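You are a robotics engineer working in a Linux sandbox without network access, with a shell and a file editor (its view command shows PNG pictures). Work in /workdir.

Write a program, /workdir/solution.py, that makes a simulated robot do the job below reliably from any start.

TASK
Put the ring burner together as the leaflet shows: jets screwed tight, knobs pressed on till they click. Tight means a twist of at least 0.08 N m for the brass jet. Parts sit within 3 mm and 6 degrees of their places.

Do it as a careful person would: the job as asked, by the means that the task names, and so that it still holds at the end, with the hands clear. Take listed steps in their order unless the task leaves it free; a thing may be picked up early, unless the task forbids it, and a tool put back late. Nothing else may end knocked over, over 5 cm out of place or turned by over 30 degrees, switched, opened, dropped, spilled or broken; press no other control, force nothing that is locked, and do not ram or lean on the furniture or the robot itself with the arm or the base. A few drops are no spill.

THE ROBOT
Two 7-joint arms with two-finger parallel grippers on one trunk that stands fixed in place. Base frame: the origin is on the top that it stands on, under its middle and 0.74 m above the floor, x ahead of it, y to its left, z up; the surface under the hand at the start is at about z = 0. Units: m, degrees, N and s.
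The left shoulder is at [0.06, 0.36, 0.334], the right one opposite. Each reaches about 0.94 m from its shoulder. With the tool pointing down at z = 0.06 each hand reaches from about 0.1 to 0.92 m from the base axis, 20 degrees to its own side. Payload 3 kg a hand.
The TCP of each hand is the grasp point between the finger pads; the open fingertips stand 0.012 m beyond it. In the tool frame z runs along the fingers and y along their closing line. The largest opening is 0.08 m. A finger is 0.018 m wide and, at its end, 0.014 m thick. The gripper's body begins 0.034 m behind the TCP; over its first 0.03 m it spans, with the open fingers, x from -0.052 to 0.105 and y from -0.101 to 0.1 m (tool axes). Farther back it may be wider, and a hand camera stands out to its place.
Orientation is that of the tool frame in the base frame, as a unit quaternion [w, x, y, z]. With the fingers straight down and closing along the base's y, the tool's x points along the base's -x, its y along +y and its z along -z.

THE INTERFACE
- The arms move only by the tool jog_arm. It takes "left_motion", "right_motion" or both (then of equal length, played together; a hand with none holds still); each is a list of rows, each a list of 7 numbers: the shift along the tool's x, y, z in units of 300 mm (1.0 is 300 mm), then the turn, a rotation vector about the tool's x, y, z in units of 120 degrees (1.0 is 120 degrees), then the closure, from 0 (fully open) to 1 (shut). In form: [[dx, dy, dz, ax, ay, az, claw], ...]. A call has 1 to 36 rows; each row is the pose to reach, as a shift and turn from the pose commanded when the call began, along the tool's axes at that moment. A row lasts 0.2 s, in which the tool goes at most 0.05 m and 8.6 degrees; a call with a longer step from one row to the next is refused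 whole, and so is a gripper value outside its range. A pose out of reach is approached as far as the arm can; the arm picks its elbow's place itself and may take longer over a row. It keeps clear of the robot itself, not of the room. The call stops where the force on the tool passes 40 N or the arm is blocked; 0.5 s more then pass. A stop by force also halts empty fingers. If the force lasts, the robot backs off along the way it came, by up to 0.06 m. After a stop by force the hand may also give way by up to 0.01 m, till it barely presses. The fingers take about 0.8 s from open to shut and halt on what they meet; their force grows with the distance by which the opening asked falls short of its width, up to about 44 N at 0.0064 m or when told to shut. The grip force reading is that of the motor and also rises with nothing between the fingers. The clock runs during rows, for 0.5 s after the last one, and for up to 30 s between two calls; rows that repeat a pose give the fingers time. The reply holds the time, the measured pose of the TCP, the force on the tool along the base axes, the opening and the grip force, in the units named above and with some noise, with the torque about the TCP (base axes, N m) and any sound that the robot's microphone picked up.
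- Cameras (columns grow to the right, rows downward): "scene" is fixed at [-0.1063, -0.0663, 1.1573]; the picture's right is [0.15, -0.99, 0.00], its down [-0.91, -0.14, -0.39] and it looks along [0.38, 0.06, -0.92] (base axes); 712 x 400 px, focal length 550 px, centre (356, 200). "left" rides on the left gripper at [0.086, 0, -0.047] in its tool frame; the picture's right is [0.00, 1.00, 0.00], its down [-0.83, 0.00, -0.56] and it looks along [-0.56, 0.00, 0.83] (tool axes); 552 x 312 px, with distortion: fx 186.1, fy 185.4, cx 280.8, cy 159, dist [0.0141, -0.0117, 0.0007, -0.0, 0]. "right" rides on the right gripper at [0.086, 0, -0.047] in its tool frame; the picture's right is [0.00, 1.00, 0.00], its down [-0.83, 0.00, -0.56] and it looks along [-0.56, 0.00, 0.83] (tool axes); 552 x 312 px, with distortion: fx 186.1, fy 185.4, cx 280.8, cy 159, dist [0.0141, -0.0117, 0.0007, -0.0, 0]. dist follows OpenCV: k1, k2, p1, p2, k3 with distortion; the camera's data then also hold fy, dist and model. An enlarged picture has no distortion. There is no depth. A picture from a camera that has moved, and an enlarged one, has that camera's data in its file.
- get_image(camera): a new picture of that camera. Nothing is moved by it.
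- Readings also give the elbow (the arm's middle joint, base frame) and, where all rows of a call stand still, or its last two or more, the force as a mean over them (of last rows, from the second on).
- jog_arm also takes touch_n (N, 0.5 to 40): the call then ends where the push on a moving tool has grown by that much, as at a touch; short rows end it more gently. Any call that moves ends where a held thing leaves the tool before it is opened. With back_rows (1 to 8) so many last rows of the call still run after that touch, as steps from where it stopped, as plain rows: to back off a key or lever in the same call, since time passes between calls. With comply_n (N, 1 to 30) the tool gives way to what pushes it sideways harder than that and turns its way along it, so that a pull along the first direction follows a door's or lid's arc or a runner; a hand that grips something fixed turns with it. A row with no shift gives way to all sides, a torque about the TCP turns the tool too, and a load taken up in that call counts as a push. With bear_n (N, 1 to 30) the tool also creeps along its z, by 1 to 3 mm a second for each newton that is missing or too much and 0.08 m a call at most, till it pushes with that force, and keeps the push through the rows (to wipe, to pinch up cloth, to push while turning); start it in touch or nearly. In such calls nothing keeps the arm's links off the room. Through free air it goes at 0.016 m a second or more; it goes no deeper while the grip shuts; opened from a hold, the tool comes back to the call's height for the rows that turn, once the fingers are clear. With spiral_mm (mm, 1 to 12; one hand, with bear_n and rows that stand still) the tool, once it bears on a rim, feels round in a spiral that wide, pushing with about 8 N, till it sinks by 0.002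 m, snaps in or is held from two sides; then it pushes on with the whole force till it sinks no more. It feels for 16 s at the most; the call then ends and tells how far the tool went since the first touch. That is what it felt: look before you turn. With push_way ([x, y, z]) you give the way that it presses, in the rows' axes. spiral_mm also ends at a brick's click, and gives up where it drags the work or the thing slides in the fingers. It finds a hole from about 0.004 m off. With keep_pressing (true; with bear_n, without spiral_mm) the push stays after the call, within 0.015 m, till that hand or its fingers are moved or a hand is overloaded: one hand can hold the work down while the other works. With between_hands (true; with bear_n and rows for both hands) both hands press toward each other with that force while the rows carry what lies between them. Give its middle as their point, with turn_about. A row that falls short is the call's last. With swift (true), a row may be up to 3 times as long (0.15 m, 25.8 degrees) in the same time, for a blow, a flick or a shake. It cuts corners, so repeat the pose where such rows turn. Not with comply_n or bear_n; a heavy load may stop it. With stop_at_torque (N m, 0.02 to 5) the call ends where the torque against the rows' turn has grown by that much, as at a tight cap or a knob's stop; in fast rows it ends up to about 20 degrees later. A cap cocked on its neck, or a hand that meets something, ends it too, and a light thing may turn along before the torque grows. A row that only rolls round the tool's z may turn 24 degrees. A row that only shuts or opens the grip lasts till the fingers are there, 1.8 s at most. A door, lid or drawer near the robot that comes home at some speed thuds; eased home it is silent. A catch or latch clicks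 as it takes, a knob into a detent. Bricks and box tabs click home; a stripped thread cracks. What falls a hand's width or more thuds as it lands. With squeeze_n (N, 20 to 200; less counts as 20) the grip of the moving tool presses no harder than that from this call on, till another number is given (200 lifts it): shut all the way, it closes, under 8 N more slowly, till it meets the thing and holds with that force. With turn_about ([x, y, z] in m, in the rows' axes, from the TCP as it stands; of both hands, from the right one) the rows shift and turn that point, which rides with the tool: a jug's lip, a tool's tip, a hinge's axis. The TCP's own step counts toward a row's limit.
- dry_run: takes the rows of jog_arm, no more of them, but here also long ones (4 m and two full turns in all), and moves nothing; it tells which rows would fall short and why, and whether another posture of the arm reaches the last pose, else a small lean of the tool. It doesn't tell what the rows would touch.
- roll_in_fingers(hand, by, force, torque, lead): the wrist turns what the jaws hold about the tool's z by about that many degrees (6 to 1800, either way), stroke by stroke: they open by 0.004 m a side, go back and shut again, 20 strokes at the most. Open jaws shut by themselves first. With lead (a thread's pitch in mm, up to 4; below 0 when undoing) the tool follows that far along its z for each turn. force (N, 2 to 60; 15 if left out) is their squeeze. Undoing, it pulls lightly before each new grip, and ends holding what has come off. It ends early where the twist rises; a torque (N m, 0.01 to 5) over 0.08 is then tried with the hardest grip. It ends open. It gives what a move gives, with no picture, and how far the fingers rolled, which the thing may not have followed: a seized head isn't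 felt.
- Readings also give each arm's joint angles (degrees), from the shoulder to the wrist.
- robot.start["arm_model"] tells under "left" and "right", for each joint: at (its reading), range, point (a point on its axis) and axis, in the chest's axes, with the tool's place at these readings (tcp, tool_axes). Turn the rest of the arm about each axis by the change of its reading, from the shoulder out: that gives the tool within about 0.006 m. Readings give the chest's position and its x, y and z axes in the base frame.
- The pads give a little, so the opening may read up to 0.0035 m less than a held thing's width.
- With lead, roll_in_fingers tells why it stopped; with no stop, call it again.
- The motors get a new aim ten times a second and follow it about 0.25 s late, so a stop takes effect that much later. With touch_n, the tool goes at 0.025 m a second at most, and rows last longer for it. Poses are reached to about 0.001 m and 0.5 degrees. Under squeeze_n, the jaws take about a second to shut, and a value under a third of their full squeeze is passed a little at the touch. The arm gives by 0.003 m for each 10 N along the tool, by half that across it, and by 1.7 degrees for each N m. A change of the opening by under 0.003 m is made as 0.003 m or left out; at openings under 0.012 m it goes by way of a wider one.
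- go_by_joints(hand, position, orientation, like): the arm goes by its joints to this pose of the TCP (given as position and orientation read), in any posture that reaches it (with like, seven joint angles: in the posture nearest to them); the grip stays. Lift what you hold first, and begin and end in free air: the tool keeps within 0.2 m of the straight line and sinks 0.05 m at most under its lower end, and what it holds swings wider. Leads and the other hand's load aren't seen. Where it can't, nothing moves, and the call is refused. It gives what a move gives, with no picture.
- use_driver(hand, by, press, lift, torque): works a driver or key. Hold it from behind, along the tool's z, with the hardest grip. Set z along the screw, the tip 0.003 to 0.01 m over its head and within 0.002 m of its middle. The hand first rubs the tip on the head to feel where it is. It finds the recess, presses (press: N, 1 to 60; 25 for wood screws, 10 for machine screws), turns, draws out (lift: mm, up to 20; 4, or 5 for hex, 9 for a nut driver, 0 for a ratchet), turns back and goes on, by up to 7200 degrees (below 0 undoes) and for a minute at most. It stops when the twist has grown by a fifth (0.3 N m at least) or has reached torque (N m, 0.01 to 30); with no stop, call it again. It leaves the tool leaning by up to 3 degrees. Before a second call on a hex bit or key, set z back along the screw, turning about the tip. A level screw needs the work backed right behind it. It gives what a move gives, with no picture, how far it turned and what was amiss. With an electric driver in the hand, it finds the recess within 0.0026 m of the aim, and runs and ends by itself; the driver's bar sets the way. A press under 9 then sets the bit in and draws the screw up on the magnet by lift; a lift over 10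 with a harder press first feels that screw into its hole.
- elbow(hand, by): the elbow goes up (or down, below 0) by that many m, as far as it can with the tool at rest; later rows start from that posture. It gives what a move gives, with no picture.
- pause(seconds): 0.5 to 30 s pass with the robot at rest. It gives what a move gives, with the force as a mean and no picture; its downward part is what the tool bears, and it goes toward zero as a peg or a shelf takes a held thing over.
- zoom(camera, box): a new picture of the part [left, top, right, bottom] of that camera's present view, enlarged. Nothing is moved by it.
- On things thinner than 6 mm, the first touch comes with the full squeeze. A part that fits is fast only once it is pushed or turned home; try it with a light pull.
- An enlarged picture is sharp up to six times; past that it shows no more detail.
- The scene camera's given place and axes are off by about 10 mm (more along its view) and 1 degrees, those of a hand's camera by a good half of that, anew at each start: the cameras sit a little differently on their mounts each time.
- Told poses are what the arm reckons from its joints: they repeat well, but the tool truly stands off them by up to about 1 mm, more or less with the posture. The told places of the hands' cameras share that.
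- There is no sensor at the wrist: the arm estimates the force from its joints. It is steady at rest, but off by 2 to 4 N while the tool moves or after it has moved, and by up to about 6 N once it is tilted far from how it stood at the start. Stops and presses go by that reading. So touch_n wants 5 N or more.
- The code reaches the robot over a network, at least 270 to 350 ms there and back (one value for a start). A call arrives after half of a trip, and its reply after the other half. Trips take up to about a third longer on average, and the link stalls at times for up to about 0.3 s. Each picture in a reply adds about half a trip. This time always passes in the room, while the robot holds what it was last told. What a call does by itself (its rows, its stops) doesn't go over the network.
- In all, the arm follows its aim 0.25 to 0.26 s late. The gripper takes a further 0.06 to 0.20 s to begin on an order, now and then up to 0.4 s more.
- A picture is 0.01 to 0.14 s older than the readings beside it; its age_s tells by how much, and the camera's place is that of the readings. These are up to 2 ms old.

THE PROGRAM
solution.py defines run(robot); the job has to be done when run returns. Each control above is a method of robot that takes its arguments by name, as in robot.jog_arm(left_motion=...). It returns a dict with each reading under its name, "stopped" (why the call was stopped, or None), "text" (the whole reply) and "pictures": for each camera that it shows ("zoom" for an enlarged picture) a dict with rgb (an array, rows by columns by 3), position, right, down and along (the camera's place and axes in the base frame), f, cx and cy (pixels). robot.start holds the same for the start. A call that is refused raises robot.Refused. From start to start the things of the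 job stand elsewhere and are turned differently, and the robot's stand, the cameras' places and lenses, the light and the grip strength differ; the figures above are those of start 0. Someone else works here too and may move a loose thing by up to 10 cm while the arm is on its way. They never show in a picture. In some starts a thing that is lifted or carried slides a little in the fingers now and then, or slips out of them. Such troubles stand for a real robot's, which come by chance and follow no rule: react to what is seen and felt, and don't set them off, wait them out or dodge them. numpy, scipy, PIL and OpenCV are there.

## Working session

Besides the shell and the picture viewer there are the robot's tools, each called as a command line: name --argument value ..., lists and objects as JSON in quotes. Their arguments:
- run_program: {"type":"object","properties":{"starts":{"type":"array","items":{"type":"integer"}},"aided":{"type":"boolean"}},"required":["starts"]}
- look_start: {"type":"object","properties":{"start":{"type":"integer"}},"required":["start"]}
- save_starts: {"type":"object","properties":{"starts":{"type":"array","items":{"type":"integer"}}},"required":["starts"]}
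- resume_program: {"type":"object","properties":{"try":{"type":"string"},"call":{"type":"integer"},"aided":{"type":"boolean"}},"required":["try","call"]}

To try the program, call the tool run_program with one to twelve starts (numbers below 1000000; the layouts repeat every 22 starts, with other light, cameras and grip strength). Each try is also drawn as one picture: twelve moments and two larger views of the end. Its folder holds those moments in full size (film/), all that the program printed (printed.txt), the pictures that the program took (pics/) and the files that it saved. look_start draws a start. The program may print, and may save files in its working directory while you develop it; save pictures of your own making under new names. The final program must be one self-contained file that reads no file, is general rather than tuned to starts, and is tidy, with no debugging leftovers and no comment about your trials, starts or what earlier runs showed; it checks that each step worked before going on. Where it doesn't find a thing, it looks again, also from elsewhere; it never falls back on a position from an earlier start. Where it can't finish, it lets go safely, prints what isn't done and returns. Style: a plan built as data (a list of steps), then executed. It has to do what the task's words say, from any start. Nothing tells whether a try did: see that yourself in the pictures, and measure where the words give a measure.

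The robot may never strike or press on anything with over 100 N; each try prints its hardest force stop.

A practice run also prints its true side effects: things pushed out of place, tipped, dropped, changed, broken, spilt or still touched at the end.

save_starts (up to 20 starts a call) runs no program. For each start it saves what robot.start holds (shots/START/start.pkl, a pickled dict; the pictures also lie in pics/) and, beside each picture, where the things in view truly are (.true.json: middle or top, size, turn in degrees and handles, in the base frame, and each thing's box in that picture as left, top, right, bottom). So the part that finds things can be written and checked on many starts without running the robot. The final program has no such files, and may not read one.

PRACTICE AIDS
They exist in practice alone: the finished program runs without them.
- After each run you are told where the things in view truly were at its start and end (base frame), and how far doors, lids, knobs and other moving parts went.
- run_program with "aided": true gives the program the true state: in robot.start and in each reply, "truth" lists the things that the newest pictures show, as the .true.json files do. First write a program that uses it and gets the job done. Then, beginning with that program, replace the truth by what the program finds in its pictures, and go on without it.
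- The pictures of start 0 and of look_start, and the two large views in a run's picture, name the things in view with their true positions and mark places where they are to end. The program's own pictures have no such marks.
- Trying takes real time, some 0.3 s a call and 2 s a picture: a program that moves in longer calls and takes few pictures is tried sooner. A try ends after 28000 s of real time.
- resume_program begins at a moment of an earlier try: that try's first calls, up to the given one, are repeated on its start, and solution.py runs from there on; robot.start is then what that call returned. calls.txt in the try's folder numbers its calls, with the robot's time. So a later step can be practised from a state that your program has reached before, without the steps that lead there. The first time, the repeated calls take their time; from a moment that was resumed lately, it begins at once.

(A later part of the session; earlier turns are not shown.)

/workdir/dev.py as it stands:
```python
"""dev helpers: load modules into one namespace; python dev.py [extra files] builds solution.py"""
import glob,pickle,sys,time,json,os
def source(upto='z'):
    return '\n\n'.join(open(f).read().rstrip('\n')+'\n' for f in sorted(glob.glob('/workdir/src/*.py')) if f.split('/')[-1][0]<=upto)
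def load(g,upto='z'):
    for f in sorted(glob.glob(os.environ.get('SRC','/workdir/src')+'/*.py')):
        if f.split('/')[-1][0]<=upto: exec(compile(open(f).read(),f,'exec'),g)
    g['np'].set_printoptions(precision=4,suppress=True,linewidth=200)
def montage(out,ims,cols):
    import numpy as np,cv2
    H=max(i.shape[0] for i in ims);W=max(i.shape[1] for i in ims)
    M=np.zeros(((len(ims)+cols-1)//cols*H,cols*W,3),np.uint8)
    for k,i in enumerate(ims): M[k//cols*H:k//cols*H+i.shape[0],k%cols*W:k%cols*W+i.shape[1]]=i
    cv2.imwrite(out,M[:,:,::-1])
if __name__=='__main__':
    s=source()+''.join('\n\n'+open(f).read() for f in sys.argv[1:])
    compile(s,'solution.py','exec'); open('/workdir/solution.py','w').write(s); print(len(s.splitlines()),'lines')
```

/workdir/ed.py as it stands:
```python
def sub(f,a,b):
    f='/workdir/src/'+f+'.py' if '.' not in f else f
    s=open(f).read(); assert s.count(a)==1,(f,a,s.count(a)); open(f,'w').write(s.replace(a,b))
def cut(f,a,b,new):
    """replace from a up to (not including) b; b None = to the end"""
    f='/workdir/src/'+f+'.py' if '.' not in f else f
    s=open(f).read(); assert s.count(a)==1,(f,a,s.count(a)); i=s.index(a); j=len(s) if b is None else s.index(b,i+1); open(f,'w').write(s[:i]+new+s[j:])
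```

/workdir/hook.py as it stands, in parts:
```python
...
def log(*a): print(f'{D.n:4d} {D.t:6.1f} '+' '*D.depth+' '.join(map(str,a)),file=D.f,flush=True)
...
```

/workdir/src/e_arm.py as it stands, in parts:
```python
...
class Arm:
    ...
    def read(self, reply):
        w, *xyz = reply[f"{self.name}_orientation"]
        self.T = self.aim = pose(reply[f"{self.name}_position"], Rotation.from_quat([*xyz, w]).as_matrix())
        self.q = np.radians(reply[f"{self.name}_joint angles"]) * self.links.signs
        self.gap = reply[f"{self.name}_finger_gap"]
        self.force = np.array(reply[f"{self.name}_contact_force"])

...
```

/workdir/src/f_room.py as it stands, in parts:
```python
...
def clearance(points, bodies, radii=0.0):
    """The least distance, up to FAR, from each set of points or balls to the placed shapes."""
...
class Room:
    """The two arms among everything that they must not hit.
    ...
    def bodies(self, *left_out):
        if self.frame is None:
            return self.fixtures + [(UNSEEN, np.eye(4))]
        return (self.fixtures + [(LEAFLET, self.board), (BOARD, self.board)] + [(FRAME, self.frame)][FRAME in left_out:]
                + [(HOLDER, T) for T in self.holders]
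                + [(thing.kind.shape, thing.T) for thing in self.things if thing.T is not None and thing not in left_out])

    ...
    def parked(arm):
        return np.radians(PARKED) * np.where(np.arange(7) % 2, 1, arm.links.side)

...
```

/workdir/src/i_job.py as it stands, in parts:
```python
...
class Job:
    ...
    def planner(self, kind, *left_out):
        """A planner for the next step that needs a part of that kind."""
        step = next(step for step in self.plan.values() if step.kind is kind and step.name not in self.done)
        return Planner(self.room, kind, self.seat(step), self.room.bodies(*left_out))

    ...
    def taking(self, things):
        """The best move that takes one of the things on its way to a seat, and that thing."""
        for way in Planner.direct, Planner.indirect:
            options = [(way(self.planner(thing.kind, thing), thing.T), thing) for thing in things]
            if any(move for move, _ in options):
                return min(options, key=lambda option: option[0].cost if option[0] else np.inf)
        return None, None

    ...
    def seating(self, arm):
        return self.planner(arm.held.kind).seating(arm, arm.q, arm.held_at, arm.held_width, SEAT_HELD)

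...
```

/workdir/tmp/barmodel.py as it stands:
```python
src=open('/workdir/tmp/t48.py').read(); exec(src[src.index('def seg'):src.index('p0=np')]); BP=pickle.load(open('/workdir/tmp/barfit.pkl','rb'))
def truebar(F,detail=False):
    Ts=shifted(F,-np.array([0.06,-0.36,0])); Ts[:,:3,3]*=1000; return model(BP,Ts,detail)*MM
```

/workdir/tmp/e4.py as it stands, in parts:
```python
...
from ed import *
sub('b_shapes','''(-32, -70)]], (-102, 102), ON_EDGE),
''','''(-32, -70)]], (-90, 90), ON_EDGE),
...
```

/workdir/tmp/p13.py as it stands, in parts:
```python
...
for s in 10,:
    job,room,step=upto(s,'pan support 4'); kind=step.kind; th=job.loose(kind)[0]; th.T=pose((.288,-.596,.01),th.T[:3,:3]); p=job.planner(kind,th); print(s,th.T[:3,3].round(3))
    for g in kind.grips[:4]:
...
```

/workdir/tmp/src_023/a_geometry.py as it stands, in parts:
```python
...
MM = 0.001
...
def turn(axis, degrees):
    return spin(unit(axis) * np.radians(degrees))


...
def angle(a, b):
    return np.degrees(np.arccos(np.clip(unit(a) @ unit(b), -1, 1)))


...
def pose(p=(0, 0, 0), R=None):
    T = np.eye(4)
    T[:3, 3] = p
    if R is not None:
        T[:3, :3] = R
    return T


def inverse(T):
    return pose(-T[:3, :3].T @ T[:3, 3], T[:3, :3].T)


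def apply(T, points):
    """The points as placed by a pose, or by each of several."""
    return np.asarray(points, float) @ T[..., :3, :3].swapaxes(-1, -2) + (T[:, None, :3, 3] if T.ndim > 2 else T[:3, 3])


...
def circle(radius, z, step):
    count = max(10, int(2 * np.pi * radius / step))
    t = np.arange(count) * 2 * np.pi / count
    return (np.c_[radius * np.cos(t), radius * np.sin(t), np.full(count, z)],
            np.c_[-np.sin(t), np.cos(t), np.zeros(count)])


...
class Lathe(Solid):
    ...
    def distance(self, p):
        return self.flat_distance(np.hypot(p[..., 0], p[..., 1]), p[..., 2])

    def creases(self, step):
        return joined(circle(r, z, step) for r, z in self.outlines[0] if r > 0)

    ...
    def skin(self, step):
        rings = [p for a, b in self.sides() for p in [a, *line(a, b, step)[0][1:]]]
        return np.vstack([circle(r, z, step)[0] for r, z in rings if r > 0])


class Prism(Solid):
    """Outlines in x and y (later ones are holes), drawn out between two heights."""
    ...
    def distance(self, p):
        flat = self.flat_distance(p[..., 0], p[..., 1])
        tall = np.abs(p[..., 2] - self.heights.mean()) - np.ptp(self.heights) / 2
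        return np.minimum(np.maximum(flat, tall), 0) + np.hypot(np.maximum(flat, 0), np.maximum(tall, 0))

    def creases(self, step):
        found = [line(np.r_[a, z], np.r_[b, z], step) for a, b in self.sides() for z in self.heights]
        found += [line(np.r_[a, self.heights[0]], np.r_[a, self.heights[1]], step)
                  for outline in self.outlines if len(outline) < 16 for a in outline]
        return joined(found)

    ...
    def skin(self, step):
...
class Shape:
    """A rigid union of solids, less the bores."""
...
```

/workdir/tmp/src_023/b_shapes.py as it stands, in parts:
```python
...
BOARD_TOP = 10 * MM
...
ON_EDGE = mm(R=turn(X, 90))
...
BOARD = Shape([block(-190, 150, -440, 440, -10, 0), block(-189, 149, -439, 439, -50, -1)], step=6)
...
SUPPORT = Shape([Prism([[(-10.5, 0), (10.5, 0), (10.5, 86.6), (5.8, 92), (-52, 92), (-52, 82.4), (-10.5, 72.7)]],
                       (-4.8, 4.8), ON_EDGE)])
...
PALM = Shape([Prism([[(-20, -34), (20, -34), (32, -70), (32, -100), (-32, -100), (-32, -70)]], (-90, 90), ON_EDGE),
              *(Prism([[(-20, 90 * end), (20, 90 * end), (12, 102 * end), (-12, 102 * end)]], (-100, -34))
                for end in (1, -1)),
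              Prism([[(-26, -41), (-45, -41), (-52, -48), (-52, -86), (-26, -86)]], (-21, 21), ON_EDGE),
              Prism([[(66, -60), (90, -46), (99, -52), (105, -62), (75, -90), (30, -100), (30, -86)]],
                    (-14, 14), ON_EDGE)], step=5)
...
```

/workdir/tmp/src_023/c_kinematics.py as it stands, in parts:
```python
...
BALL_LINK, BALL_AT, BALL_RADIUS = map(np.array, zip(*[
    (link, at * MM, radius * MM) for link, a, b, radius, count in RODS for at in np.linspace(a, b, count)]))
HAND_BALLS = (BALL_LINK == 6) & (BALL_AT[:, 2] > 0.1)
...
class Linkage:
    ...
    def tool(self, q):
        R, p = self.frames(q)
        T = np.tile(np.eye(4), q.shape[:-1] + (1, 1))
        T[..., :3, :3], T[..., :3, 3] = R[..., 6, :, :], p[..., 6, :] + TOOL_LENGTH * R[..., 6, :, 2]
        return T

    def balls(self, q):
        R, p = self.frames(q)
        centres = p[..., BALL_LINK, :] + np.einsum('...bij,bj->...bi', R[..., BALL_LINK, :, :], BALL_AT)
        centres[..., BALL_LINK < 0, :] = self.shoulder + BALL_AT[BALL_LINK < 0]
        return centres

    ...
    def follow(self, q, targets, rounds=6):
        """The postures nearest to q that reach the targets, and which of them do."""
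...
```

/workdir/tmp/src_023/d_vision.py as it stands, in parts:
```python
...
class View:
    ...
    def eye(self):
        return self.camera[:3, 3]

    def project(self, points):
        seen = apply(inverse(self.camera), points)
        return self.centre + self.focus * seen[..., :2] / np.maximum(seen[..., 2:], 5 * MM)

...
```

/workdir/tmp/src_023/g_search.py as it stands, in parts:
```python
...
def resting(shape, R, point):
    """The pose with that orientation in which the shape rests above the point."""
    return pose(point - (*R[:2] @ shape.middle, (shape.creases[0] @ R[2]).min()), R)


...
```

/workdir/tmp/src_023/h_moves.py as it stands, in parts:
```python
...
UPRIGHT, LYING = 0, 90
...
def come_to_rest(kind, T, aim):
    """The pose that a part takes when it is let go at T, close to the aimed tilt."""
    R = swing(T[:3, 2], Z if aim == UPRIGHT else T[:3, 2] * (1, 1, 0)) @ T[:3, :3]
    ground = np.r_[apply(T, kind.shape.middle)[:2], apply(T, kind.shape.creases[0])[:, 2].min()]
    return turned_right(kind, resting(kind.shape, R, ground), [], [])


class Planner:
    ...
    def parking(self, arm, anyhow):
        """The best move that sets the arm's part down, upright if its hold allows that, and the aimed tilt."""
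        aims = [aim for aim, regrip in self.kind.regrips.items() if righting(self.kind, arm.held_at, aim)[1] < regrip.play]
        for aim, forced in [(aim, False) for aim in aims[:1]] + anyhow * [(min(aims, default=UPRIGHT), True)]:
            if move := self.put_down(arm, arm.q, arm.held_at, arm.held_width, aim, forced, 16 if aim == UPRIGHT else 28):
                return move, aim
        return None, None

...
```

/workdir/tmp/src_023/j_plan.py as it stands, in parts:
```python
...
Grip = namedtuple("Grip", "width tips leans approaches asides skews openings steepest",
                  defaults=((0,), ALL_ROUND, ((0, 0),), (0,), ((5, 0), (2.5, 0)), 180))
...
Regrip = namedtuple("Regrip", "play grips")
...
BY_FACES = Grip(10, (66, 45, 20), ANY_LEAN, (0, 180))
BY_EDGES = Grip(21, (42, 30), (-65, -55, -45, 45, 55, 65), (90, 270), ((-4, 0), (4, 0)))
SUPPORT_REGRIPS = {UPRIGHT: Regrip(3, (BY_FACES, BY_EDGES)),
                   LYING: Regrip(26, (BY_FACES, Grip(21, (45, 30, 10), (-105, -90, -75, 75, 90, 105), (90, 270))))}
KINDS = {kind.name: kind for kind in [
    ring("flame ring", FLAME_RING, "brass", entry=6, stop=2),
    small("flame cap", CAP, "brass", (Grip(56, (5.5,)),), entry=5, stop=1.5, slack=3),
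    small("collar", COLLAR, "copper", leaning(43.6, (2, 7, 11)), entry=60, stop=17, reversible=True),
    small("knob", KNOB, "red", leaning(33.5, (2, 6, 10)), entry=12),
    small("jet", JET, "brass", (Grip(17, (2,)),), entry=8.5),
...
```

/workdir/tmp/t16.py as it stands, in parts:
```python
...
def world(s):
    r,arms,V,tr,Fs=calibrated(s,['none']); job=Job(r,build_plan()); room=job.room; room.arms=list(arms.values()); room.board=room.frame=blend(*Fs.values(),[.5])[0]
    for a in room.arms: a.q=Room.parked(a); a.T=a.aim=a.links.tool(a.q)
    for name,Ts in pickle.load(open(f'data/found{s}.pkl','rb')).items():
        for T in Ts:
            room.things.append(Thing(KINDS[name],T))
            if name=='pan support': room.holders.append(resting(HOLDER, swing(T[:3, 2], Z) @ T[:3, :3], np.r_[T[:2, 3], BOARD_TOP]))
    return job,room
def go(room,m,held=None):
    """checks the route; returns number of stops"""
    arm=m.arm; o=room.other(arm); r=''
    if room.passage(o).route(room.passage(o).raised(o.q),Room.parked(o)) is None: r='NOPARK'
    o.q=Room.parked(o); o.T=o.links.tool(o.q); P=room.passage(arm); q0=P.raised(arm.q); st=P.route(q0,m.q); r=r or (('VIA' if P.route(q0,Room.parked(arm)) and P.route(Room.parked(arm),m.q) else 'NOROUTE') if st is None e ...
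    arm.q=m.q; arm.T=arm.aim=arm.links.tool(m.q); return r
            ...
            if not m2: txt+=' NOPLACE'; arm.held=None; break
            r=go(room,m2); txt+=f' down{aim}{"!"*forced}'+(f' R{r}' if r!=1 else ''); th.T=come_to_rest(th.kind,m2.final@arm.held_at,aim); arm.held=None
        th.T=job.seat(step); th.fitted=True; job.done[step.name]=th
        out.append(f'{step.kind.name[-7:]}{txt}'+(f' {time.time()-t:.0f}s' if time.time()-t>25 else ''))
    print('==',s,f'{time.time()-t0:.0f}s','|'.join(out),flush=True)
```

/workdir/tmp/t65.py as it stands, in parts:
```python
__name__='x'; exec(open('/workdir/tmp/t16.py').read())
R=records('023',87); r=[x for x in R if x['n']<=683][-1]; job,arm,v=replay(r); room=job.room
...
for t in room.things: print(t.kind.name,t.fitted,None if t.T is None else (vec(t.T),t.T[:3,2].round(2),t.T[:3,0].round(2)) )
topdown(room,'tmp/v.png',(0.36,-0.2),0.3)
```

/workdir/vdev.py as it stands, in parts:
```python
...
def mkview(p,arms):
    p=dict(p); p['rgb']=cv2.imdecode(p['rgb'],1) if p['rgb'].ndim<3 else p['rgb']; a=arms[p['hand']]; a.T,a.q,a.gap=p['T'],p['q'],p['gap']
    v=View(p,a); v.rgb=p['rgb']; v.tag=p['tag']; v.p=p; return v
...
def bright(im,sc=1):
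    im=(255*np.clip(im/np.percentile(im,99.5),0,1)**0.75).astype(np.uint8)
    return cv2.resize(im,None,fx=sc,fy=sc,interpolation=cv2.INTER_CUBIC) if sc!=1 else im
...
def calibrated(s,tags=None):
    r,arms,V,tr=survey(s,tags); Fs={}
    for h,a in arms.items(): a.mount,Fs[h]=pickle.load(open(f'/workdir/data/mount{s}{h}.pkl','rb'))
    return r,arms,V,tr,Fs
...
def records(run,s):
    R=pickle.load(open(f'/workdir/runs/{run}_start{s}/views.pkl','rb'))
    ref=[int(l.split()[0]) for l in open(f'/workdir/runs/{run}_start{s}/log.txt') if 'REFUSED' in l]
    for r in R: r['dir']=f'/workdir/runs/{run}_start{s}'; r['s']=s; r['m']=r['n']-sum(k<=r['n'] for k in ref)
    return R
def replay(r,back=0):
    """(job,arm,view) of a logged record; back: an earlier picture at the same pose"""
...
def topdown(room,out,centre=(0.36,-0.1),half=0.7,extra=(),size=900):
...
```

```bash
cd /workdir && cat > tmp/t66.py <<'E'
__name__='x'; exec(open('/workdir/tmp/t16.py').read())
R=records('023',80)
for n,p in (692,(192.4,-294.5,74)),(703,(168.8,-277.1,78)),(711,(169.9,-275.3,73)),(722,(170.1,-265.3,61)):
    r=[x for x in R if x['n']==n and x['tag']=='spot'][0]; job,arm,v=replay(r); room=job.room
    T=pose(np.array(p)*MM,arm.T[:3,:3]); print(n,'axes',T[:3,:3].T.round(2).tolist())
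    P=PALM.skin(4*MM); out=[]
    for sh,B in room.bodies():
        d=sh.distance(apply(inverse(B),apply(T,P))); 
        if d.min()<0.03: out.append((round(d.min()*1000),[k for k,x in globals().items() if x is sh and k.isupper()],(B[:3,3]*1000).round().tolist(),(P[d.argmin()]*1000).round().tolist()))
    print('  ',sorted(out)[:3])
    q,_=arm.links.follow(arm.q,T[None]); balls=arm.links.balls(q)[0]; out=[]
    for sh,B in room.bodies():
        d=sh.distance(apply(inverse(B),balls))-BALL_RADIUS; d[BALL_LINK<1]=1
        if d.min()<0.03: out.append((round(d.min()*1000),[k for k,x in globals().items() if x is sh and k.isupper()],(B[:3,3]*1000).round().tolist(),int(d.argmin()),bool(HAND_BALLS[d.argmin()])))
    print('  ',sorted(out)[:3])
    if n==703: topdown(room,'tmp/v.png',(0.25,-0.27),0.25,extra=[(PALM,T)],size=700)
E
OMP_NUM_THREADS=1 python tmp/t66.py; grep -n "BALL" src/c_kinematics.py | head -20; sed -n 1,30p src/c_kinematics.py
```

```text
692 axes [[0.77, 0.53, -0.36], [0.62, -0.75, 0.22], [-0.15, -0.39, -0.91]]
   [(2, ['BURNER_RING'], [382.0, -234.0, 85.0], [105.0, 14.0, -62.0]), (3, ['FLAME_RING'], [379.0, -236.0, 97.0], [98.0, 14.0, -68.0]), (11, ['SUPPORT'], [299.0, -315.0, 46.0], [29.0, 90.0, -60.0])]
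16:BALL_LINK, BALL_AT, BALL_RADIUS = map(np.array, zip(*[
18:HAND_BALLS = (BALL_LINK == 6) & (BALL_AT[:, 2] > 0.1)
20:BALL_MARGIN = np.where(BALL_LINK < 0, 0, np.where(BALL_AT[:, 2] < -60 * MM, 7 * MM, 14 * MM))
21:UPPER_BALLS = (BALL_LINK >= 0) & (BALL_LINK <= 4)
22:BALL_PAIRS = np.nonzero((BALL_LINK[:, None] - BALL_LINK >= 4) & (BALL_LINK < 2)
23:                        | HAND_BALLS[:, None] & (BALL_LINK >= 2) & (BALL_LINK <= 4))
64:        centres = p[..., BALL_LINK, :] + np.einsum('...bij,bj->...bi', R[..., BALL_LINK, :, :], BALL_AT)
65:        centres[..., BALL_LINK < 0, :] = self.shoulder + BALL_AT[BALL_LINK < 0]
69:        a, b = BALL_PAIRS
70:        needed = BALL_RADIUS[a] + BALL_RADIUS[b] + BALL_MARGIN[b] * (BALL_LINK[b] < 2)
# ---------------------------------------------------------------- kinematics

JOINT_OFFSETS = np.array([(0, 0, 0), (0, 0, 0), (0, 0, 0), (82.5, 0, 316), (-82.5, 0, 384), (0, 0, 0),
                          (-88, 0, 0)]) * MM
TOOL_LENGTH = 207 * MM
# Rods that cover the arm: link (-1 is the foot), both ends and radius in mm, number of balls.
RODS = [(-1, (0, 0, -290), (0, 0, -210), 72, 3), (-1, (-85, 0, -290), (-50, 0, -255), 70, 2),
        (0, (0, 0, -140), (0, -25, -70), 58, 2), (0, (0, -70, 0), (0, 70, 0), 58, 4),
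        (1, (0, 25, 70), (0, 0, 210), 57, 4), (2, (50, 35, 265), (50, 35, 265), 57, 1),
        (3, (0, -58, 0), (0, 58, 0), 55, 3), (3, (-50, -35, 50), (-82.5, 0, 100), 57, 2),
        (4, (0, 0, -240), (0, -10, -190), 55, 2), (4, (0, -45, -145), (0, -85, -50), 38, 4),
        (4, (0, 0, 0), (0, -80, 0), 50, 3), (5, (-45, 0, -10), (-45, 0, -10), 58, 1),
        (6, (0, 0, -42), (0, 0, 75), 47, 4), (6, (0, -72, 140), (0, 72, 140), 38, 5),
        (6, (-32, 0, 143), (55, 0, 128), 27, 3), (6, (88, 0, 147), (88, 0, 147), 20, 1),
        (6, (0, -45, 195), (0, 45, 195), 20, 4)]
BALL_LINK, BALL_AT, BALL_RADIUS = map(np.array, zip(*[
    (link, at * MM, radius * MM) for link, a, b, radius, count in RODS for at in np.linspace(a, b, count)]))
HAND_BALLS = (BALL_LINK == 6) & (BALL_AT[:, 2] > 0.1)
# How far the robot itself keeps a hand or an arm from each ball of another limb.
BALL_MARGIN = np.where(BALL_LINK < 0, 0, np.where(BALL_AT[:, 2] < -60 * MM, 7 * MM, 14 * MM))
UPPER_BALLS = (BALL_LINK >= 0) & (BALL_LINK <= 4)
BALL_PAIRS = np.nonzero((BALL_LINK[:, None] - BALL_LINK >= 4) & (BALL_LINK < 2)
                        | HAND_BALLS[:, None] & (BALL_LINK >= 2) & (BALL_LINK <= 4))
# The turns of the wrist about the tool's axis, away from the shoulder's direction, at which postures are sought.
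WRIST_TURNS = np.radians([0, 180, *np.outer((1, -1), (8, 16, 26, 38, 52, 68, 85, 105, 125, 145, 163)).ravel()])


def about(axis, radians):
    return Rotation.from_rotvec(np.multiply.outer(radians.ravel(), axis)).as_matrix().reshape(*radians.shape, 3, 3)
Traceback (most recent call last):
  File "/workdir/tmp/t66.py", line 11, in <module>
    q,_=arm.links.follow(arm.q,T[None]); balls=arm.links.balls(q)[0]; out=[]
        ~~~~~~~~~~~~~~~~^^^^^^^^^^^^^^^
  File "/workdir/src/c_kinematics.py", line 82, in follow
    tcp = p[:, 6] + TOOL_LENGTH * R[:, 6, :, 2]
          ~^^^^^^
IndexError: index 6 is out of bounds for axis 1 with size 3
```

```bash
cd /workdir && sed -i '/q,_=arm.links.follow/,/bool(HAND_BALLS/d' tmp/t66.py && python - <<'E'
s=open('/workdir/tmp/t66.py').read().replace("    print('  ',sorted(out)[:3])\n    print('  ',sorted(out)[:3])\n","    print('  ',sorted(out)[:3])\n").replace("P=PALM.skin(4*MM)","P=PALM.skin(2*MM)")
open('/workdir/tmp/t66.py','w').write(s)
E
OMP_NUM_THREADS=1 python tmp/t66.py; W=175 ./lg 023 80 724 760 | grep -v "^.*> " | cut -c1-150 | head -24; sed -n 186,220p src/a_geometry.py
```

```text
692 axes [[0.77, 0.53, -0.36], [0.62, -0.75, 0.22], [-0.15, -0.39, -0.91]]
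   [(2, ['BURNER_RING'], [382.0, -234.0, 85.0], [105.0, 14.0, -62.0]), (3, ['FLAME_RING'], [379.0, -236.0, 97.0], [99.0, 14.0, -68.0]), (11, ['SUPPORT'], [299.0, -315.0, 46.0], [29.0, 90.0, -60.0])]
703 axes [[0.91, 0.18, -0.37], [0.22, -0.97, 0.08], [-0.35, -0.16, -0.92]]
   [(6, ['FLAME_RING'], [379.0, -236.0, 97.0], [101.0, 14.0, -65.0]), (7, ['BURNER_RING'], [382.0, -234.0, 85.0], [105.0, 10.0, -62.0])]
711 axes [[0.93, -0.01, -0.38], [-0.01, -1.0, -0.0], [-0.38, 0.0, -0.93]]
   [(5, ['BURNER_RING'], [382.0, -234.0, 85.0], [105.0, -14.0, -62.0]), (8, ['FLAME_RING'], [379.0, -236.0, 97.0], [96.0, -14.0, -71.0]), (19, ['SUPPORT'], [299.0, -315.0, 46.0], [105.0, 14.0, -62.0])]
722 axes [[0.93, 0.17, -0.32], [0.21, -0.97, 0.08], [-0.29, -0.14, -0.95]]
   [(4, ['BURNER_RING'], [382.0, -234.0, 85.0], [105.0, 14.0, -62.0]), (9, ['FLAME_RING'], [379.0, -236.0, 97.0], [94.0, 14.0, -72.0])]
725 1765.7 . jog_ l 11 {'touch_n': 10} (170.1 -265.3 58.5) t18 F [-1, -2, 0] g79.8 stopped in row 7 (left hand): the force on the tool changed by as m
726 1767.9 . jog_ l 7 {'touch_n': 10} (176.9 -262.9 26.7) t19 F [0, -2, 1] g79.8 stops so far: 1
727 1769.5 . jog_ l 1 (177.8 -262.8 26.7) t19 F [0, -1, 2] g29.4 stops so far: 1
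728 1771.5 . jog_ l 6 (176.8 -263.1 60.7) t19 F [0, -2, -4] g29.4 stops so far: 1
729 1773.8 . jog_ l 7 (175.4 -262.2 195.8) t19 F [-1, -2, -2] g29.4 stops so far: 1
730 1773.8 = held (3.7 -1.3 26.0) [-15.9 3.9 -54.9] 
731 1778.4 . go_b l (322.2 -71.6 196.5) t16 F [1, -1, -1] g29.4 q6,4,50,140,22,32,-82 off3 stops so far: 1
732 1781.3 . jog_ l 10 (321.9 -72.1 66.7) t16 F [1, -1, -1] g29.4 stops so far: 1
733 1781.3 = held (3.3 -0.5 25.7) [-16.2 3.9 -54.8] 
734 1784.3 . jog_ l 6 {'touch_n': 10} (322.1 -71.7 39.5) t16 F [0, -2, 1] g29.4 stops so far: 1
735 1785.9 . jog_ l 4 {'touch_n': 10} (322.2 -71.7 38.1) t16 F [-1, -1, 6] g29.4 stops so far: 1
736 1787.5 . jog_ l 1 (322.2 -71.7 38.1) t16 F [0, -2, 1] g45.3 stops so far: 1
737 1789.1 . jog_ l 4 (324.9 -66.4 57.0) t16 F [1, -2, -2] g45.3 stops so far: 1
738 1791.0 . jog_ l 5 (325.4 -66.8 100.1) t16 F [1, -2, -3] g45.3 stops so far: 1
739 1791.0 = spot (319.5 -75.2 10.9) t0.2 
739 1791.0 = plan none
739 1791.0 = plan left cost 8.5 final (319.5 -75.3 32.9) tilt 0 gap 44 q [-59, 19, 0, 136, 0, 26, 46]
740 1797.8 . jog_ l 5 (324.4 -67.7 184.3) t15 F [0, -2, -1] g45.3 stops so far: 1
741 1800.4 . go_b l (319.6 -75.8 182.5) t0 F [0, -2, -1] g45.3 q59,6,0,135,0,39,-46 off0 stops so far: 1
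742 1802.8 . jog_ l 8 (320.0 -75.4 87.8) t0 F [0, -2, -1] g45.3 stops so far: 1
743 1802.8 = spot (319.6 -75.3 10.9) t0.2 
744 1806.2 . jog_ l 1 (319.9 -75.3 87.9) t0 F [0, -2, -1] g45.3 stops so far: 1
746 1809.6 . jog_ l 11 {'touch_n': 10} (319.8 -75.7 33.1) t0 F [0, -2, 0] g45.3 stops so far: 1
747 1811.5 . jog_ l 1 (319.4 -75.6 32.9) t0 F [1, -1, 1] g32.4 stops so far: 1
    def skin(self, step):
        rings = [p for a, b in self.sides() for p in [a, *line(a, b, step)[0][1:]]]
        return np.vstack([circle(r, z, step)[0] for r, z in rings if r > 0])


class Prism(Solid):
    """Outlines in x and y (later ones are holes), drawn out between two heights."""

    def __init__(self, outlines, heights, at=None):
        super().__init__(outlines, at)
        self.heights = np.array(heights, float) * MM

    def distance(self, p):
        flat = self.flat_distance(p[..., 0], p[..., 1])
        tall = np.abs(p[..., 2] - self.heights.mean()) - np.ptp(self.heights) / 2
        return np.minimum(np.maximum(flat, tall), 0) + np.hypot(np.maximum(flat, 0), np.maximum(tall, 0))

    def creases(self, step):
        found = [line(np.r_[a, z], np.r_[b, z], step) for a, b in self.sides() for z in self.heights]
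        found += [line(np.r_[a, self.heights[0]], np.r_[a, self.heights[1]], step)
                  for outline in self.outlines if len(outline) < 16 for a in outline]
        return joined(found)

    def contours(self, eye, step):
        return []

    def skin(self, step):
        grid = np.stack(np.meshgrid(*map(np.arange, self.low, self.high, (step, step))), -1).reshape(-1, 2)
        face = grid[self.flat_distance(*grid.T) <= 0]
        rim = np.vstack([np.vstack([a, line(a, b, step)[0]]) for a, b in self.sides()])
        levels = np.linspace(*self.heights, int(np.ptp(self.heights) / step) + 2)
        return np.vstack([np.c_[face, np.full(len(face), z)] for z in self.heights]
                         + [np.c_[rim, np.full(len(rim), z)] for z in levels])
```

```bash
cd /workdir && cat > tmp/t67.py <<'E'
exec(open('/workdir/vdev.py').read())
L=pickle.load(open('runs/007_start0/log.pkl','rb'))
print(len(L)); 
for i,p in enumerate(L): print(i,p['tag'],p['hand'],round(p['f']),[k for k in p if k not in('rgb','tag','hand','f','cx','cy','position','right','down','along')],np.round(p['position'],3))
E
python tmp/t67.py | head -30; ls runs/007_start0 runs/007_start0/pics | head -20
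```

```text
23
0 grip_w left 186 ['fy', 'dist', 'model', 'age_s', 'truth', 'tcp', 'gap'] [0.419 0.101 0.291]
1 grip left 368 ['age_s', 'truth', 'tcp', 'gap'] [0.419 0.101 0.291]
2 grip left 1123 ['age_s', 'truth', 'tcp', 'gap'] [0.419 0.101 0.291]
3 grip_w left 186 ['fy', 'dist', 'model', 'age_s', 'truth', 'tcp', 'gap'] [0.419 0.101 0.291]
4 grip left 368 ['age_s', 'truth', 'tcp', 'gap'] [0.419 0.101 0.291]
5 grip left 1123 ['age_s', 'truth', 'tcp', 'gap'] [0.419 0.101 0.291]
6 jet left 1121 ['age_s', 'truth', 'tcp', 'gap'] [0.419 0.101 0.291]
7 jet_own right 667 ['age_s', 'truth', 'tcp', 'gap'] [ 0.334 -0.12   0.348]
8 jet_u left 1121 ['age_s', 'truth', 'tcp', 'gap'] [0.419 0.101 0.291]
9 sup left 621 ['age_s', 'truth', 'tcp', 'gap'] [0.419 0.101 0.291]
10 sup_own right 327 ['age_s', 'truth', 'tcp', 'gap'] [ 0.335 -0.121  0.348]
11 fring left 400 ['age_s', 'truth', 'tcp', 'gap'] [0.42  0.101 0.291]
12 fring_own right 240 ['age_s', 'truth', 'tcp', 'gap'] [ 0.332 -0.121  0.344]
13 fring_u left 437 ['age_s', 'truth', 'tcp', 'gap'] [0.419 0.101 0.291]
14 tube left 870 ['age_s', 'truth', 'tcp', 'gap'] [0.42  0.101 0.291]
15 tube_own right 504 ['age_s', 'truth', 'tcp', 'gap'] [ 0.222 -0.172  0.291]
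16 tube_u left 800 ['age_s', 'truth', 'tcp', 'gap'] [0.42  0.101 0.291]
17 cap right 1121 ['age_s', 'truth', 'tcp', 'gap'] [ 0.42  -0.102  0.29 ]
18 cap_own left 528 ['age_s', 'truth', 'tcp', 'gap'] [0.334 0.12  0.348]
19 cap_u right 1121 ['age_s', 'truth', 'tcp', 'gap'] [ 0.42  -0.102  0.29 ]
20 bring right 758 ['age_s', 'truth', 'tcp', 'gap'] [ 0.42  -0.102  0.29 ]
21 bring_own left 235 ['age_s', 'truth', 'tcp', 'gap'] [0.333 0.12  0.347]
22 bring_u right 656 ['age_s', 'truth', 'tcp', 'gap'] [ 0.42  -0.102  0.29 ]
runs/007_start0:
calls.txt
film.png
log.pkl
printed.txt
solution.pyls: cannot access 'runs/007_start0/pics': No such file or directory
```

```bash
cd /workdir && cat > tmp/t67.py <<'E'
exec(open('/workdir/vdev.py').read())
L=pickle.load(open('runs/007_start0/log.pkl','rb'))
r,arms,V,tr,Fs=calibrated(0,['none']); ims=[]
for i in 1,4,11:
    p=L[i]; print(p['tcp'])
    v=mkview(dict(p,T=np.eye(4),q=Room.parked(arms['left'])),arms)
    t=p['tcp']; 
    pos,qq=(t['right'] if isinstance(t,dict) else t)
    w,*xyz=qq; T=pose(pos,Rotation.from_quat([*xyz,w]).as_matrix())
    im=bright(v.rgb,2).copy()
    for a in np.round((v.project(apply(T,PALM.creases[0]))+.5)*2-.5).astype(int): cv2.circle(im,tuple(map(int,a)),1,(0,255,0),-1)
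    ims.append(im)
dev.montage('tmp/v.png',ims[:2],1)
E
python tmp/t67.py
```

```text
(array([0.4199, 0.0132, 0.3351]), array([[ 0.0018,  1.    , -0.0026],
       [ 0.5577, -0.0032, -0.83  ],
       [-0.83  ,  0.0001, -0.5577]]))Traceback (most recent call last):
  File "/workdir/tmp/t67.py", line 9, in <module>
    w,*xyz=qq; T=pose(pos,Rotation.from_quat([*xyz,w]).as_matrix())
                          ~~~~~~~~~~~~~~~~~~^^^^^^^^^^
  File "scipy/spatial/transform/_rotation.pyx", line 1012, in scipy.spatial.transform._rotation.Rotation.from_quat
  File "scipy/spatial/transform/_rotation.pyx", line 850, in scipy.spatial.transform._rotation.Rotation.__init__
ValueError: Expected `quat` to have shape (4,) or (N, 4), got (3, 3).
```

```bash
cd /workdir && cat > tmp/t67.py <<'E'
exec(open('/workdir/vdev.py').read())
L=pickle.load(open('runs/007_start0/log.pkl','rb'))
r,arms,V,tr,Fs=calibrated(0,['none']); ims=[]
T=pose(*L[10]['tcp']); print(T.round(3))
for i in 1,4:
    p=L[i]
    v=mkview(dict(p,T=np.eye(4),q=Room.parked(arms['left'])),arms)
    im=bright(v.rgb,2).copy()
    if i==1:
      for a in np.round((v.project(apply(T,PALM.creases[0]))+.5)*2-.5).astype(int): cv2.circle(im,tuple(map(int,a)),1,(0,255,0),-1)
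    ims.append(im)
dev.montage('tmp/v.png',ims[:2],1)
E
python tmp/t67.py
```

```text
[[-1.    -0.002 -0.002  0.421]
 [-0.002  1.    -0.    -0.12 ]
 [ 0.002  0.    -1.     0.301]
 [ 0.     0.     0.     1.   ]]
```

View /workdir/tmp/v.png

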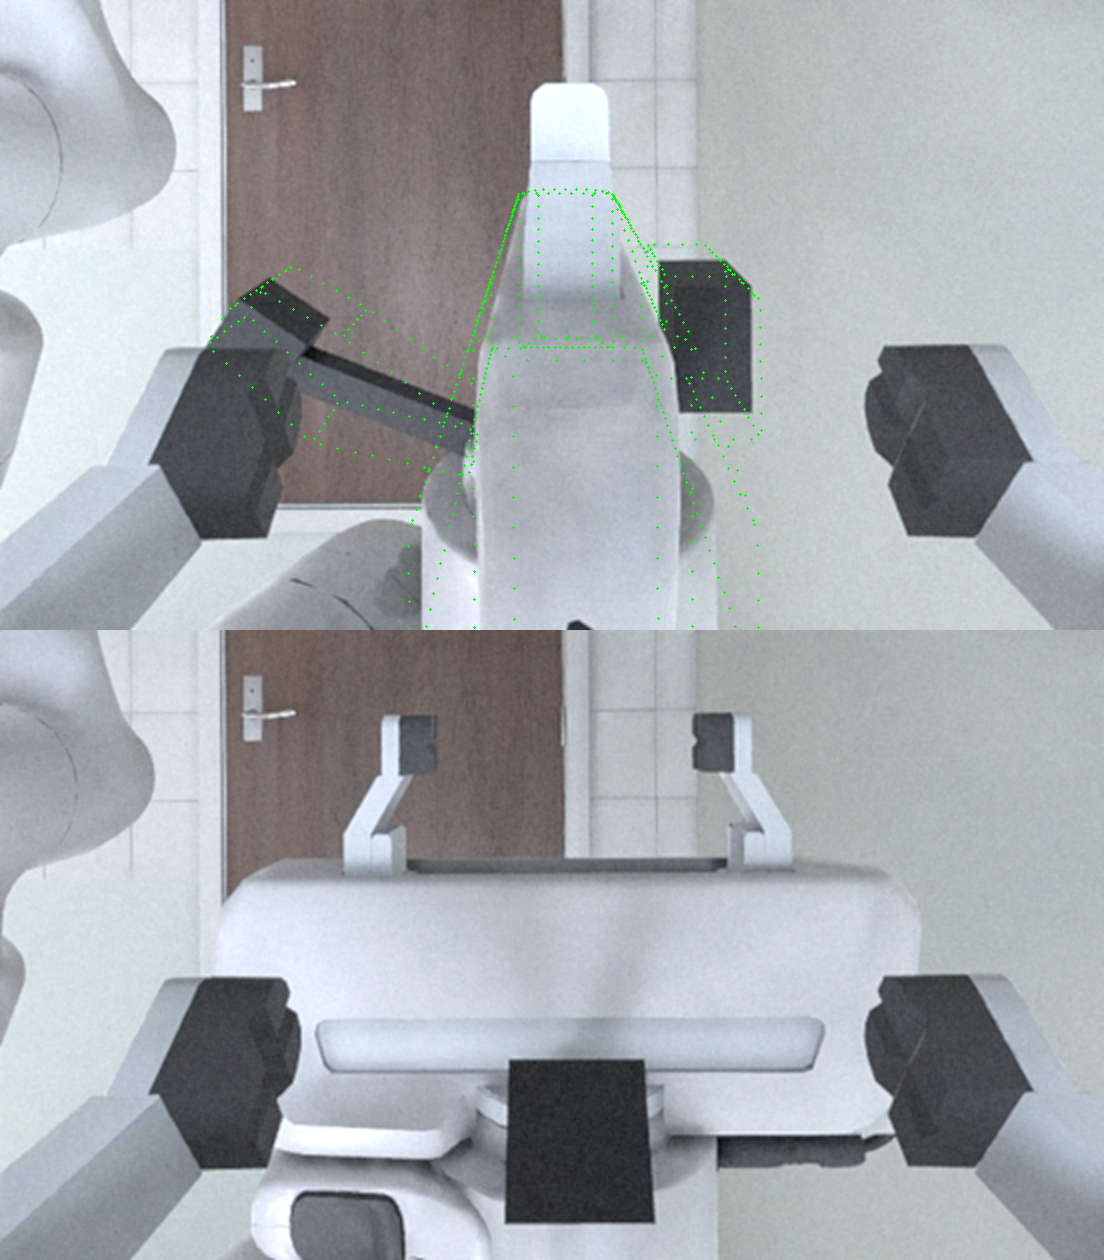

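```bash
cd /workdir && cat > tmp/t66.py <<'E'
__name__='x'; exec(open('/workdir/tmp/t16.py').read())
R=records('023',80)
for n,p in (692,(192.4,-294.5,72.1)),(692,(190.1,-295.3,62.6)),(703,(168.8,-277.1,77.2)),(711,(169.9,-275.3,70.8)),(722,(170.1,-265.3,58.5)):
    r=[x for x in R if x['n']==n and x['tag']=='spot'][0]; job,arm,v=replay(r); room=job.room
    T=pose(np.array(p)*MM,arm.T[:3,:3]); out=[]
    for c in (105,-62),(108,-66),(110,-69),(113,-73):
        P=Shape([Prism([[(66, -60), (90, -46), (99, -52), c, (c[0]-28, c[1]-24), (30, -100), (30, -86)]],(-14, 14), ON_EDGE)]).skin(2*MM)
        out.append([round(clearance(apply(U,P),room.bodies())/MM,1) for U in (T,arm.T)])
    print(n,np.array(out).tolist())
E
OMP_NUM_THREADS=1 python tmp/t66.py
```

```text
692 [[1.6, 3.6], [-0.8, 3.3], [-1.6, 3.4], [-3.0, 3.2]]
692 [[4.8, 3.6], [1.3, 3.3], [-0.6, 3.4], [-2.6, 3.2]]
703 [[6.8, 4.6], [2.1, 0.0], [-0.8, -2.5], [-4.0, -5.8]]
711 [[5.2, 3.1], [1.2, -0.6], [-1.6, -2.7], [-2.8, -6.4]]
722 [[5.0, 3.6], [0.2, -0.2], [-2.6, -0.5], [-4.0, -1.1]]
```

```bash
cd /workdir && cat > tmp/e2.py <<'E'
from ed import *
sub('b_shapes','(99, -52), (105, -62), (75, -90), (30, -100)','(99, -52), (109, -67), (80, -91), (30, -100)')
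E
PYTHONPATH=. python tmp/e2.py; cat > tmp/t68.py <<'E'
# share of flat-lying support poses that can be planned
__name__='x'; exec(open('/workdir/tmp/t16.py').read())
kind=KINDS['pan support']; rng=np.random.default_rng(int(sys.argv[1])); N=int(sys.argv[2]); t0=time.time()
cases=[('023',87,683),('023',80,609),('023',75,None),('023',77,None),('023',71,None),('023',79,None)]
for k in range(N):
    run,s,n=cases[k%len(cases)]; R=records(run,s)
    r=[x for x in R if x['tag']=='check' and x['kind']=='pan support'][2]; job,arm,v=replay(r); room=job.room
    for a in room.arms: a.q=Room.parked(a); a.T=a.aim=a.links.tool(a.q); a.held=None
    for st in job.plan.values():
        if st.kind.name!='knob' and st.name!='pan support 4': job.done[st.name]=None
    th=[t for t in room.things if t.kind is kind and not t.fitted][0]; T0=th.T; th.T=None; fy_=room.frame[1,3]; side=np.sign(room.holders[0][1,3]-fy_)
    while 1:
        p=np.array([rng.uniform(0.24,0.5),fy_+side*rng.uniform(0.1,0.42),BOARD_TOP]); T=resting(SUPPORT,turn(Z,rng.uniform(0,360))@turn(X,rng.choice([90,-90])),p)
        if s==87 and k==0: T=T0; break
        if clearance(apply(T,SUPPORT.skin()),[b for b in room.bodies() if b[0] is not BOARD])>1*MM: break
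    th.T=T; t=time.time(); txt=''
    for hop in range(3):
        for room.daring in 0,3:
            m=job.taking([th])[0]
            if m: break
        if not m: txt+=' NONE'; break
        arm=m.arm; arm.gap=m.gap; go(room,m); arm.held,arm.held_at,arm.held_width=th,m.held_at,m.width; arm.gap=m.width; th.T=None
        txt+=f' {arm.name[0]}{m.cost:.0f}/w{m.width*1000:.0f}/t{angle(m.final[:3,2],-Z):.0f}'+'d'*(room.daring>0)
        if job.seating(arm): txt+=' SEAT'; break
        m2,aim=job.planner(kind).parking(arm,True)
        if not m2: txt+=' NOPLACE'; break
        go(room,m2); txt+=f' down{aim}'; th.T=come_to_rest(kind,m2.final@arm.held_at,aim); arm.held=None
        if os.environ.get('QUICK'): break
    print(s,f'fy{fy_*1000:.0f}',(apply(T,SUPPORT.middle)*1000).round()[:2],T[:2,2].round(1),txt,f'{time.time()-t:.0f}s',flush=True)
E
export OMP_NUM_THREADS=1 OPENBLAS_NUM_THREADS=1; (timeout 560 python tmp/t68.py 1 12 > tmp/o1 2>&1 & timeout 560 python tmp/t68.py 2 12 > tmp/o2 2>&1; wait); cat tmp/o1 tmp/o2
```

```text
87 fy-85 [ 361. -256.] [1.  0.2]  NONE 0s
80 fy-235 [ 346. -511.] [-0.2  1. ]  r22/w21/t35 down0 l4/w10/t0 SEAT 3s
75 fy-35 [ 380. -240.] [1.  0.2]  r19/w21/t25 down0 r4/w10/t0 SEAT 4s
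77 fy-235 [ 319. -480.] [ 0.7 -0.7]  r19/w21/t25 down0 l4/w10/t0 SEAT 3s
71 fy-135 [ 313. -390.] [0.1 1. ]  r30/w21/t35d down0 r5/w10/t0 SEAT 9s
79 fy-135 [ 428. -408.] [-1.  -0.2]  r25/w21/t45 down0 l4/w10/t0 SEAT 7s
87 fy-85 [ 402. -433.] [-0.7  0.8]  r23/w21/t35 down0 r4/w10/t0 SEAT 3s
80 fy-235 [ 394. -418.] [0.8 0.5]  r112/w21/t0 down90 l19/w21/t25 down0 l4/w10/t0 SEAT 8s
75 fy-35 [ 373. -376.] [-0.8  0.6]  r24/w21/t35 down0 r5/w10/t0 SEAT 4s
77 fy-235 [ 453. -554.] [1.  0.2]  r20/w21/t35 down0 l4/w10/t0 SEAT 5s
71 fy-135 [ 449. -296.] [ 0.5 -0.9]  r119/w21/t15 down90 r23/w21/t25 down0 l4/w10/t0 SEAT 11s
79 fy-135 [ 462. -510.] [-0.7 -0.7]  r19/w21/t25 down0 l4/w10/t0 SEAT 9s
87 fy-85 [ 361. -256.] [1.  0.2]  NONE 1s
80 fy-235 [ 396. -568.] [ 0.9 -0.4]  r19/w21/t45 down0 l4/w10/t0 SEAT 6s
75 fy-35 [ 254. -223.] [-0.8  0.5]  l27/w21/t25 down0 r4/w10/t0 SEAT 20s
77 fy-235 [ 350. -538.] [0.2 1. ]  r21/w21/t25 down0 l4/w10/t0 SEAT 4s
71 fy-135 [ 373. -520.] [1.  0.2]  r19/w21/t45 down0 l4/w10/t0 SEAT 3s
79 fy-135 [ 480. -385.] [-0.9  0.3]  r22/w21/t25 down0 l4/w10/t0 SEAT 5s
87 fy-85 [ 268. -218.] [ 1.  -0.3]  NONE 1s
80 fy-235 [ 417. -606.] [ 0.8 -0.6]  r19/w21/t45 down0 l4/w10/t0 SEAT 5s
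75 fy-35 [ 456. -294.] [ 0.9 -0.4]  r19/w21/t25 down0 r4/w10/t0 SEAT 4s
77 fy-235 [ 250. -560.] [0.3 1. ]  r24/w21/t25 down0 l4/w10/t0 SEAT 37s
71 fy-135 [ 457. -358.] [0.2 1. ]  r114/w21/t0 down90 l19/w21/t25 down0 l4/w10/t0 SEAT 20s
79 fy-135 [ 394. -480.] [0.6 0.8]  r19/w21/t45 down0 r4/w10/t0 SEAT 4s
```

```bash
cd /workdir && cat > tmp/e3.py <<'E'
from ed import *
cut('j_plan','SUPPORT_REGRIPS = {','KINDS = {','''ACROSS_LEG = Grip(21, (45, 30, 10, 0), range(-135, 136, 15), (90, 270))
ACROSS_ARM = Grip(15, (75,), (-90, 90), (90,), ((0, 35), (0, 44)), (-90, 90))
ASKEW = ACROSS_LEG._replace(leans=(-90, 90), skews=(-40, -20, 20, 40), openings=((14, 0),))
SUPPORT_REGRIPS = {UPRIGHT: Regrip(3, (BY_FACES, BY_EDGES)), LYING: Regrip(26, (BY_FACES, ACROSS_LEG, ACROSS_ARM, ASKEW))}
''')
sub('tmp/t68.py',"side*rng.uniform(0.1,0.42),BOARD_TOP])","side*rng.uniform(0.05,0.22),BOARD_TOP])")
E
PYTHONPATH=. python tmp/e3.py; export OMP_NUM_THREADS=1 OPENBLAS_NUM_THREADS=1; (timeout 560 python tmp/t68.py 1 18 > tmp/o1 2>&1 & timeout 560 python tmp/t68.py 2 18 > tmp/o2 2>&1; wait); cat tmp/o1 tmp/o2
```

```text
87 fy-85 [ 361. -256.] [1.  0.2]  r113/w15/t1 down90 r19/w21/t25 down0 l3/w10/t0 SEAT 10s
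80 fy-235 [ 428. -377.] [-1.  -0.2]  r113/w15/t0 down90 l19/w21/t25 down0 l4/w10/t0 SEAT 8s
75 fy-35 [ 402. -217.] [-0.7  0.8]  l111/w21/t0 down90 r20/w21/t35 down0 r4/w10/t0 SEAT 13s
77 fy-235 [ 256. -394.] [-0.8 -0.6]  l121/w21/t15 down90 l19/w21/t35 down0 l4/w10/t0 SEAT 16s
71 fy-135 [ 373. -313.] [-0.8  0.6]  r120/w21/t15 down90 l21/w21/t35 down0 l4/w10/t0 SEAT 8s
79 fy-135 [ 453. -301.] [1.  0.2]  r117/w21/t15 down90 r26/w21/t25 down0 r4/w10/t0 SEAT 11s
87 fy-85 [ 462. -281.] [-0.7 -0.7]  r20/w21/t25 down0 l3/w10/t0 SEAT 12s
80 fy-235 [ 427. -427.] [1.  0.2]  r125/w21/t0 down90 r19/w21/t25 down0 l4/w10/t0 SEAT 10s
75 fy-35 [ 406. -221.] [-0.2 -1. ]  r21/w21/t35 down0 r4/w10/t0 SEAT 9s
77 fy-235 [ 279. -367.] [0.6 0.8]  l131/w21/t0 down90 l22/w21/t35 down0 l4/w10/t0 SEAT 9s
71 fy-135 [ 479. -325.] [-0.7 -0.8]  r19/w21/t25 down0 l4/w10/t0 SEAT 7s
79 fy-135 [ 304. -315.] [-1.   0.2]  l115/w15/t0 down90 r25/w21/t25 down0 r4/w10/t0 SEAT 12s
87 fy-85 [ 339. -258.] [-0.8  0.6]  l114/w21/t0 down90 l19/w21/t25 down0 r4/w10/t0 SEAT 18s
80 fy-235 [ 466. -392.] [-0.9 -0.4]  r22/w21/t25 down0 l4/w10/t0 SEAT 9s
75 fy-35 [ 329. -177.] [-0.9  0.3]  l117/w15/t0 down90 l22/w21/t35 down0 r4/w10/t0 SEAT 11s
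77 fy-235 [ 307. -415.] [ 0.9 -0.3]  r20/w21/t35 down0 l4/w10/t0 SEAT 3s
71 fy-135 [ 441. -319.] [1.  0.1]  r23/w21/t35 down0 r5/w10/t0 SEAT 3s
79 fy-135 [ 479. -302.] [ 0. -1.]  r25/w21/t25 down0 r4/w10/t0 SEAT 5s
87 fy-85 [ 361. -256.] [1.  0.2]  r113/w15/t1 down90 r19/w21/t25 down0 l3/w10/t0 SEAT 10s
80 fy-235 [ 396. -409.] [ 0.9 -0.4]  r112/w15/t0 down90 r19/w21/t25 down0 l4/w10/t0 SEAT 10s
75 fy-35 [ 279. -158.] [ 0.9 -0.5]  l121/w21/t15 down90 r22/w21/t35 down0 r5/w10/t0 SEAT 11s
77 fy-235 [ 373. -437.] [1.  0.2]  r19/w21/t25 down0 l4/w10/t0 SEAT 3s
71 fy-135 [ 417. -329.] [ 0.8 -0.6]  r19/w21/t25 down0 r4/w10/t0 SEAT 4s
79 fy-135 [ 354. -336.] [ 0.7 -0.8]  r20/w21/t25 down0 r4/w10/t0 SEAT 4s
87 fy-85 [ 456. -219.] [ 0.9 -0.4]  r22/w21/t35 down0 l6/w10/t0 SEAT 4s
80 fy-235 [ 250. -404.] [0.3 1. ]  NONE 1s
75 fy-35 [ 394. -215.] [0.6 0.8]  r114/w21/t0 down90 l19/w21/t25 down0 r4/w10/t0 SEAT 17s
77 fy-235 [ 371. -444.] [-1. -0.]  r22/w21/t25 down0 l4/w10/t0 SEAT 4s
71 fy-135 [ 454. -278.] [-1.  -0.3]  r124/w21/t0 down90 l22/w21/t35 down0 r4/w10/t0 SEAT 34s
79 fy-135 [ 493. -287.] [-0.2 -1. ]  r116/w15/t0d down90 r19/w21/t25 down0 l4/w10/t0 SEAT 12s
87 fy-85 [ 251. -285.] [-0.4  0.9]  l112/w15/t0 down90 r19/w21/t25 down0 l3/w10/t0 SEAT 10s
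80 fy-235 [ 304. -394.] [-0.8 -0.6]  l131/w21/t0d down90 l18/w21/t25 down0 l4/w10/t0 SEAT 11s
75 fy-35 [ 403. -202.] [0.6 0.8]  r113/w21/t0 down90 l19/w21/t25 down0 l6/w10/t0 SEAT 23s
77 fy-235 [ 317. -396.] [-0.3 -1. ]  r23/w21/t35 down0 l4/w10/t0 SEAT 3s
71 fy-135 [ 478. -310.] [-0.7 -0.7]  r19/w21/t25 down0 l4/w10/t0 SEAT 7s
79 fy-135 [ 429. -339.] [1.  0.1]  r123/w21/t0 down90 r20/w21/t25 down0 l4/w10/t0 SEAT 12s
```

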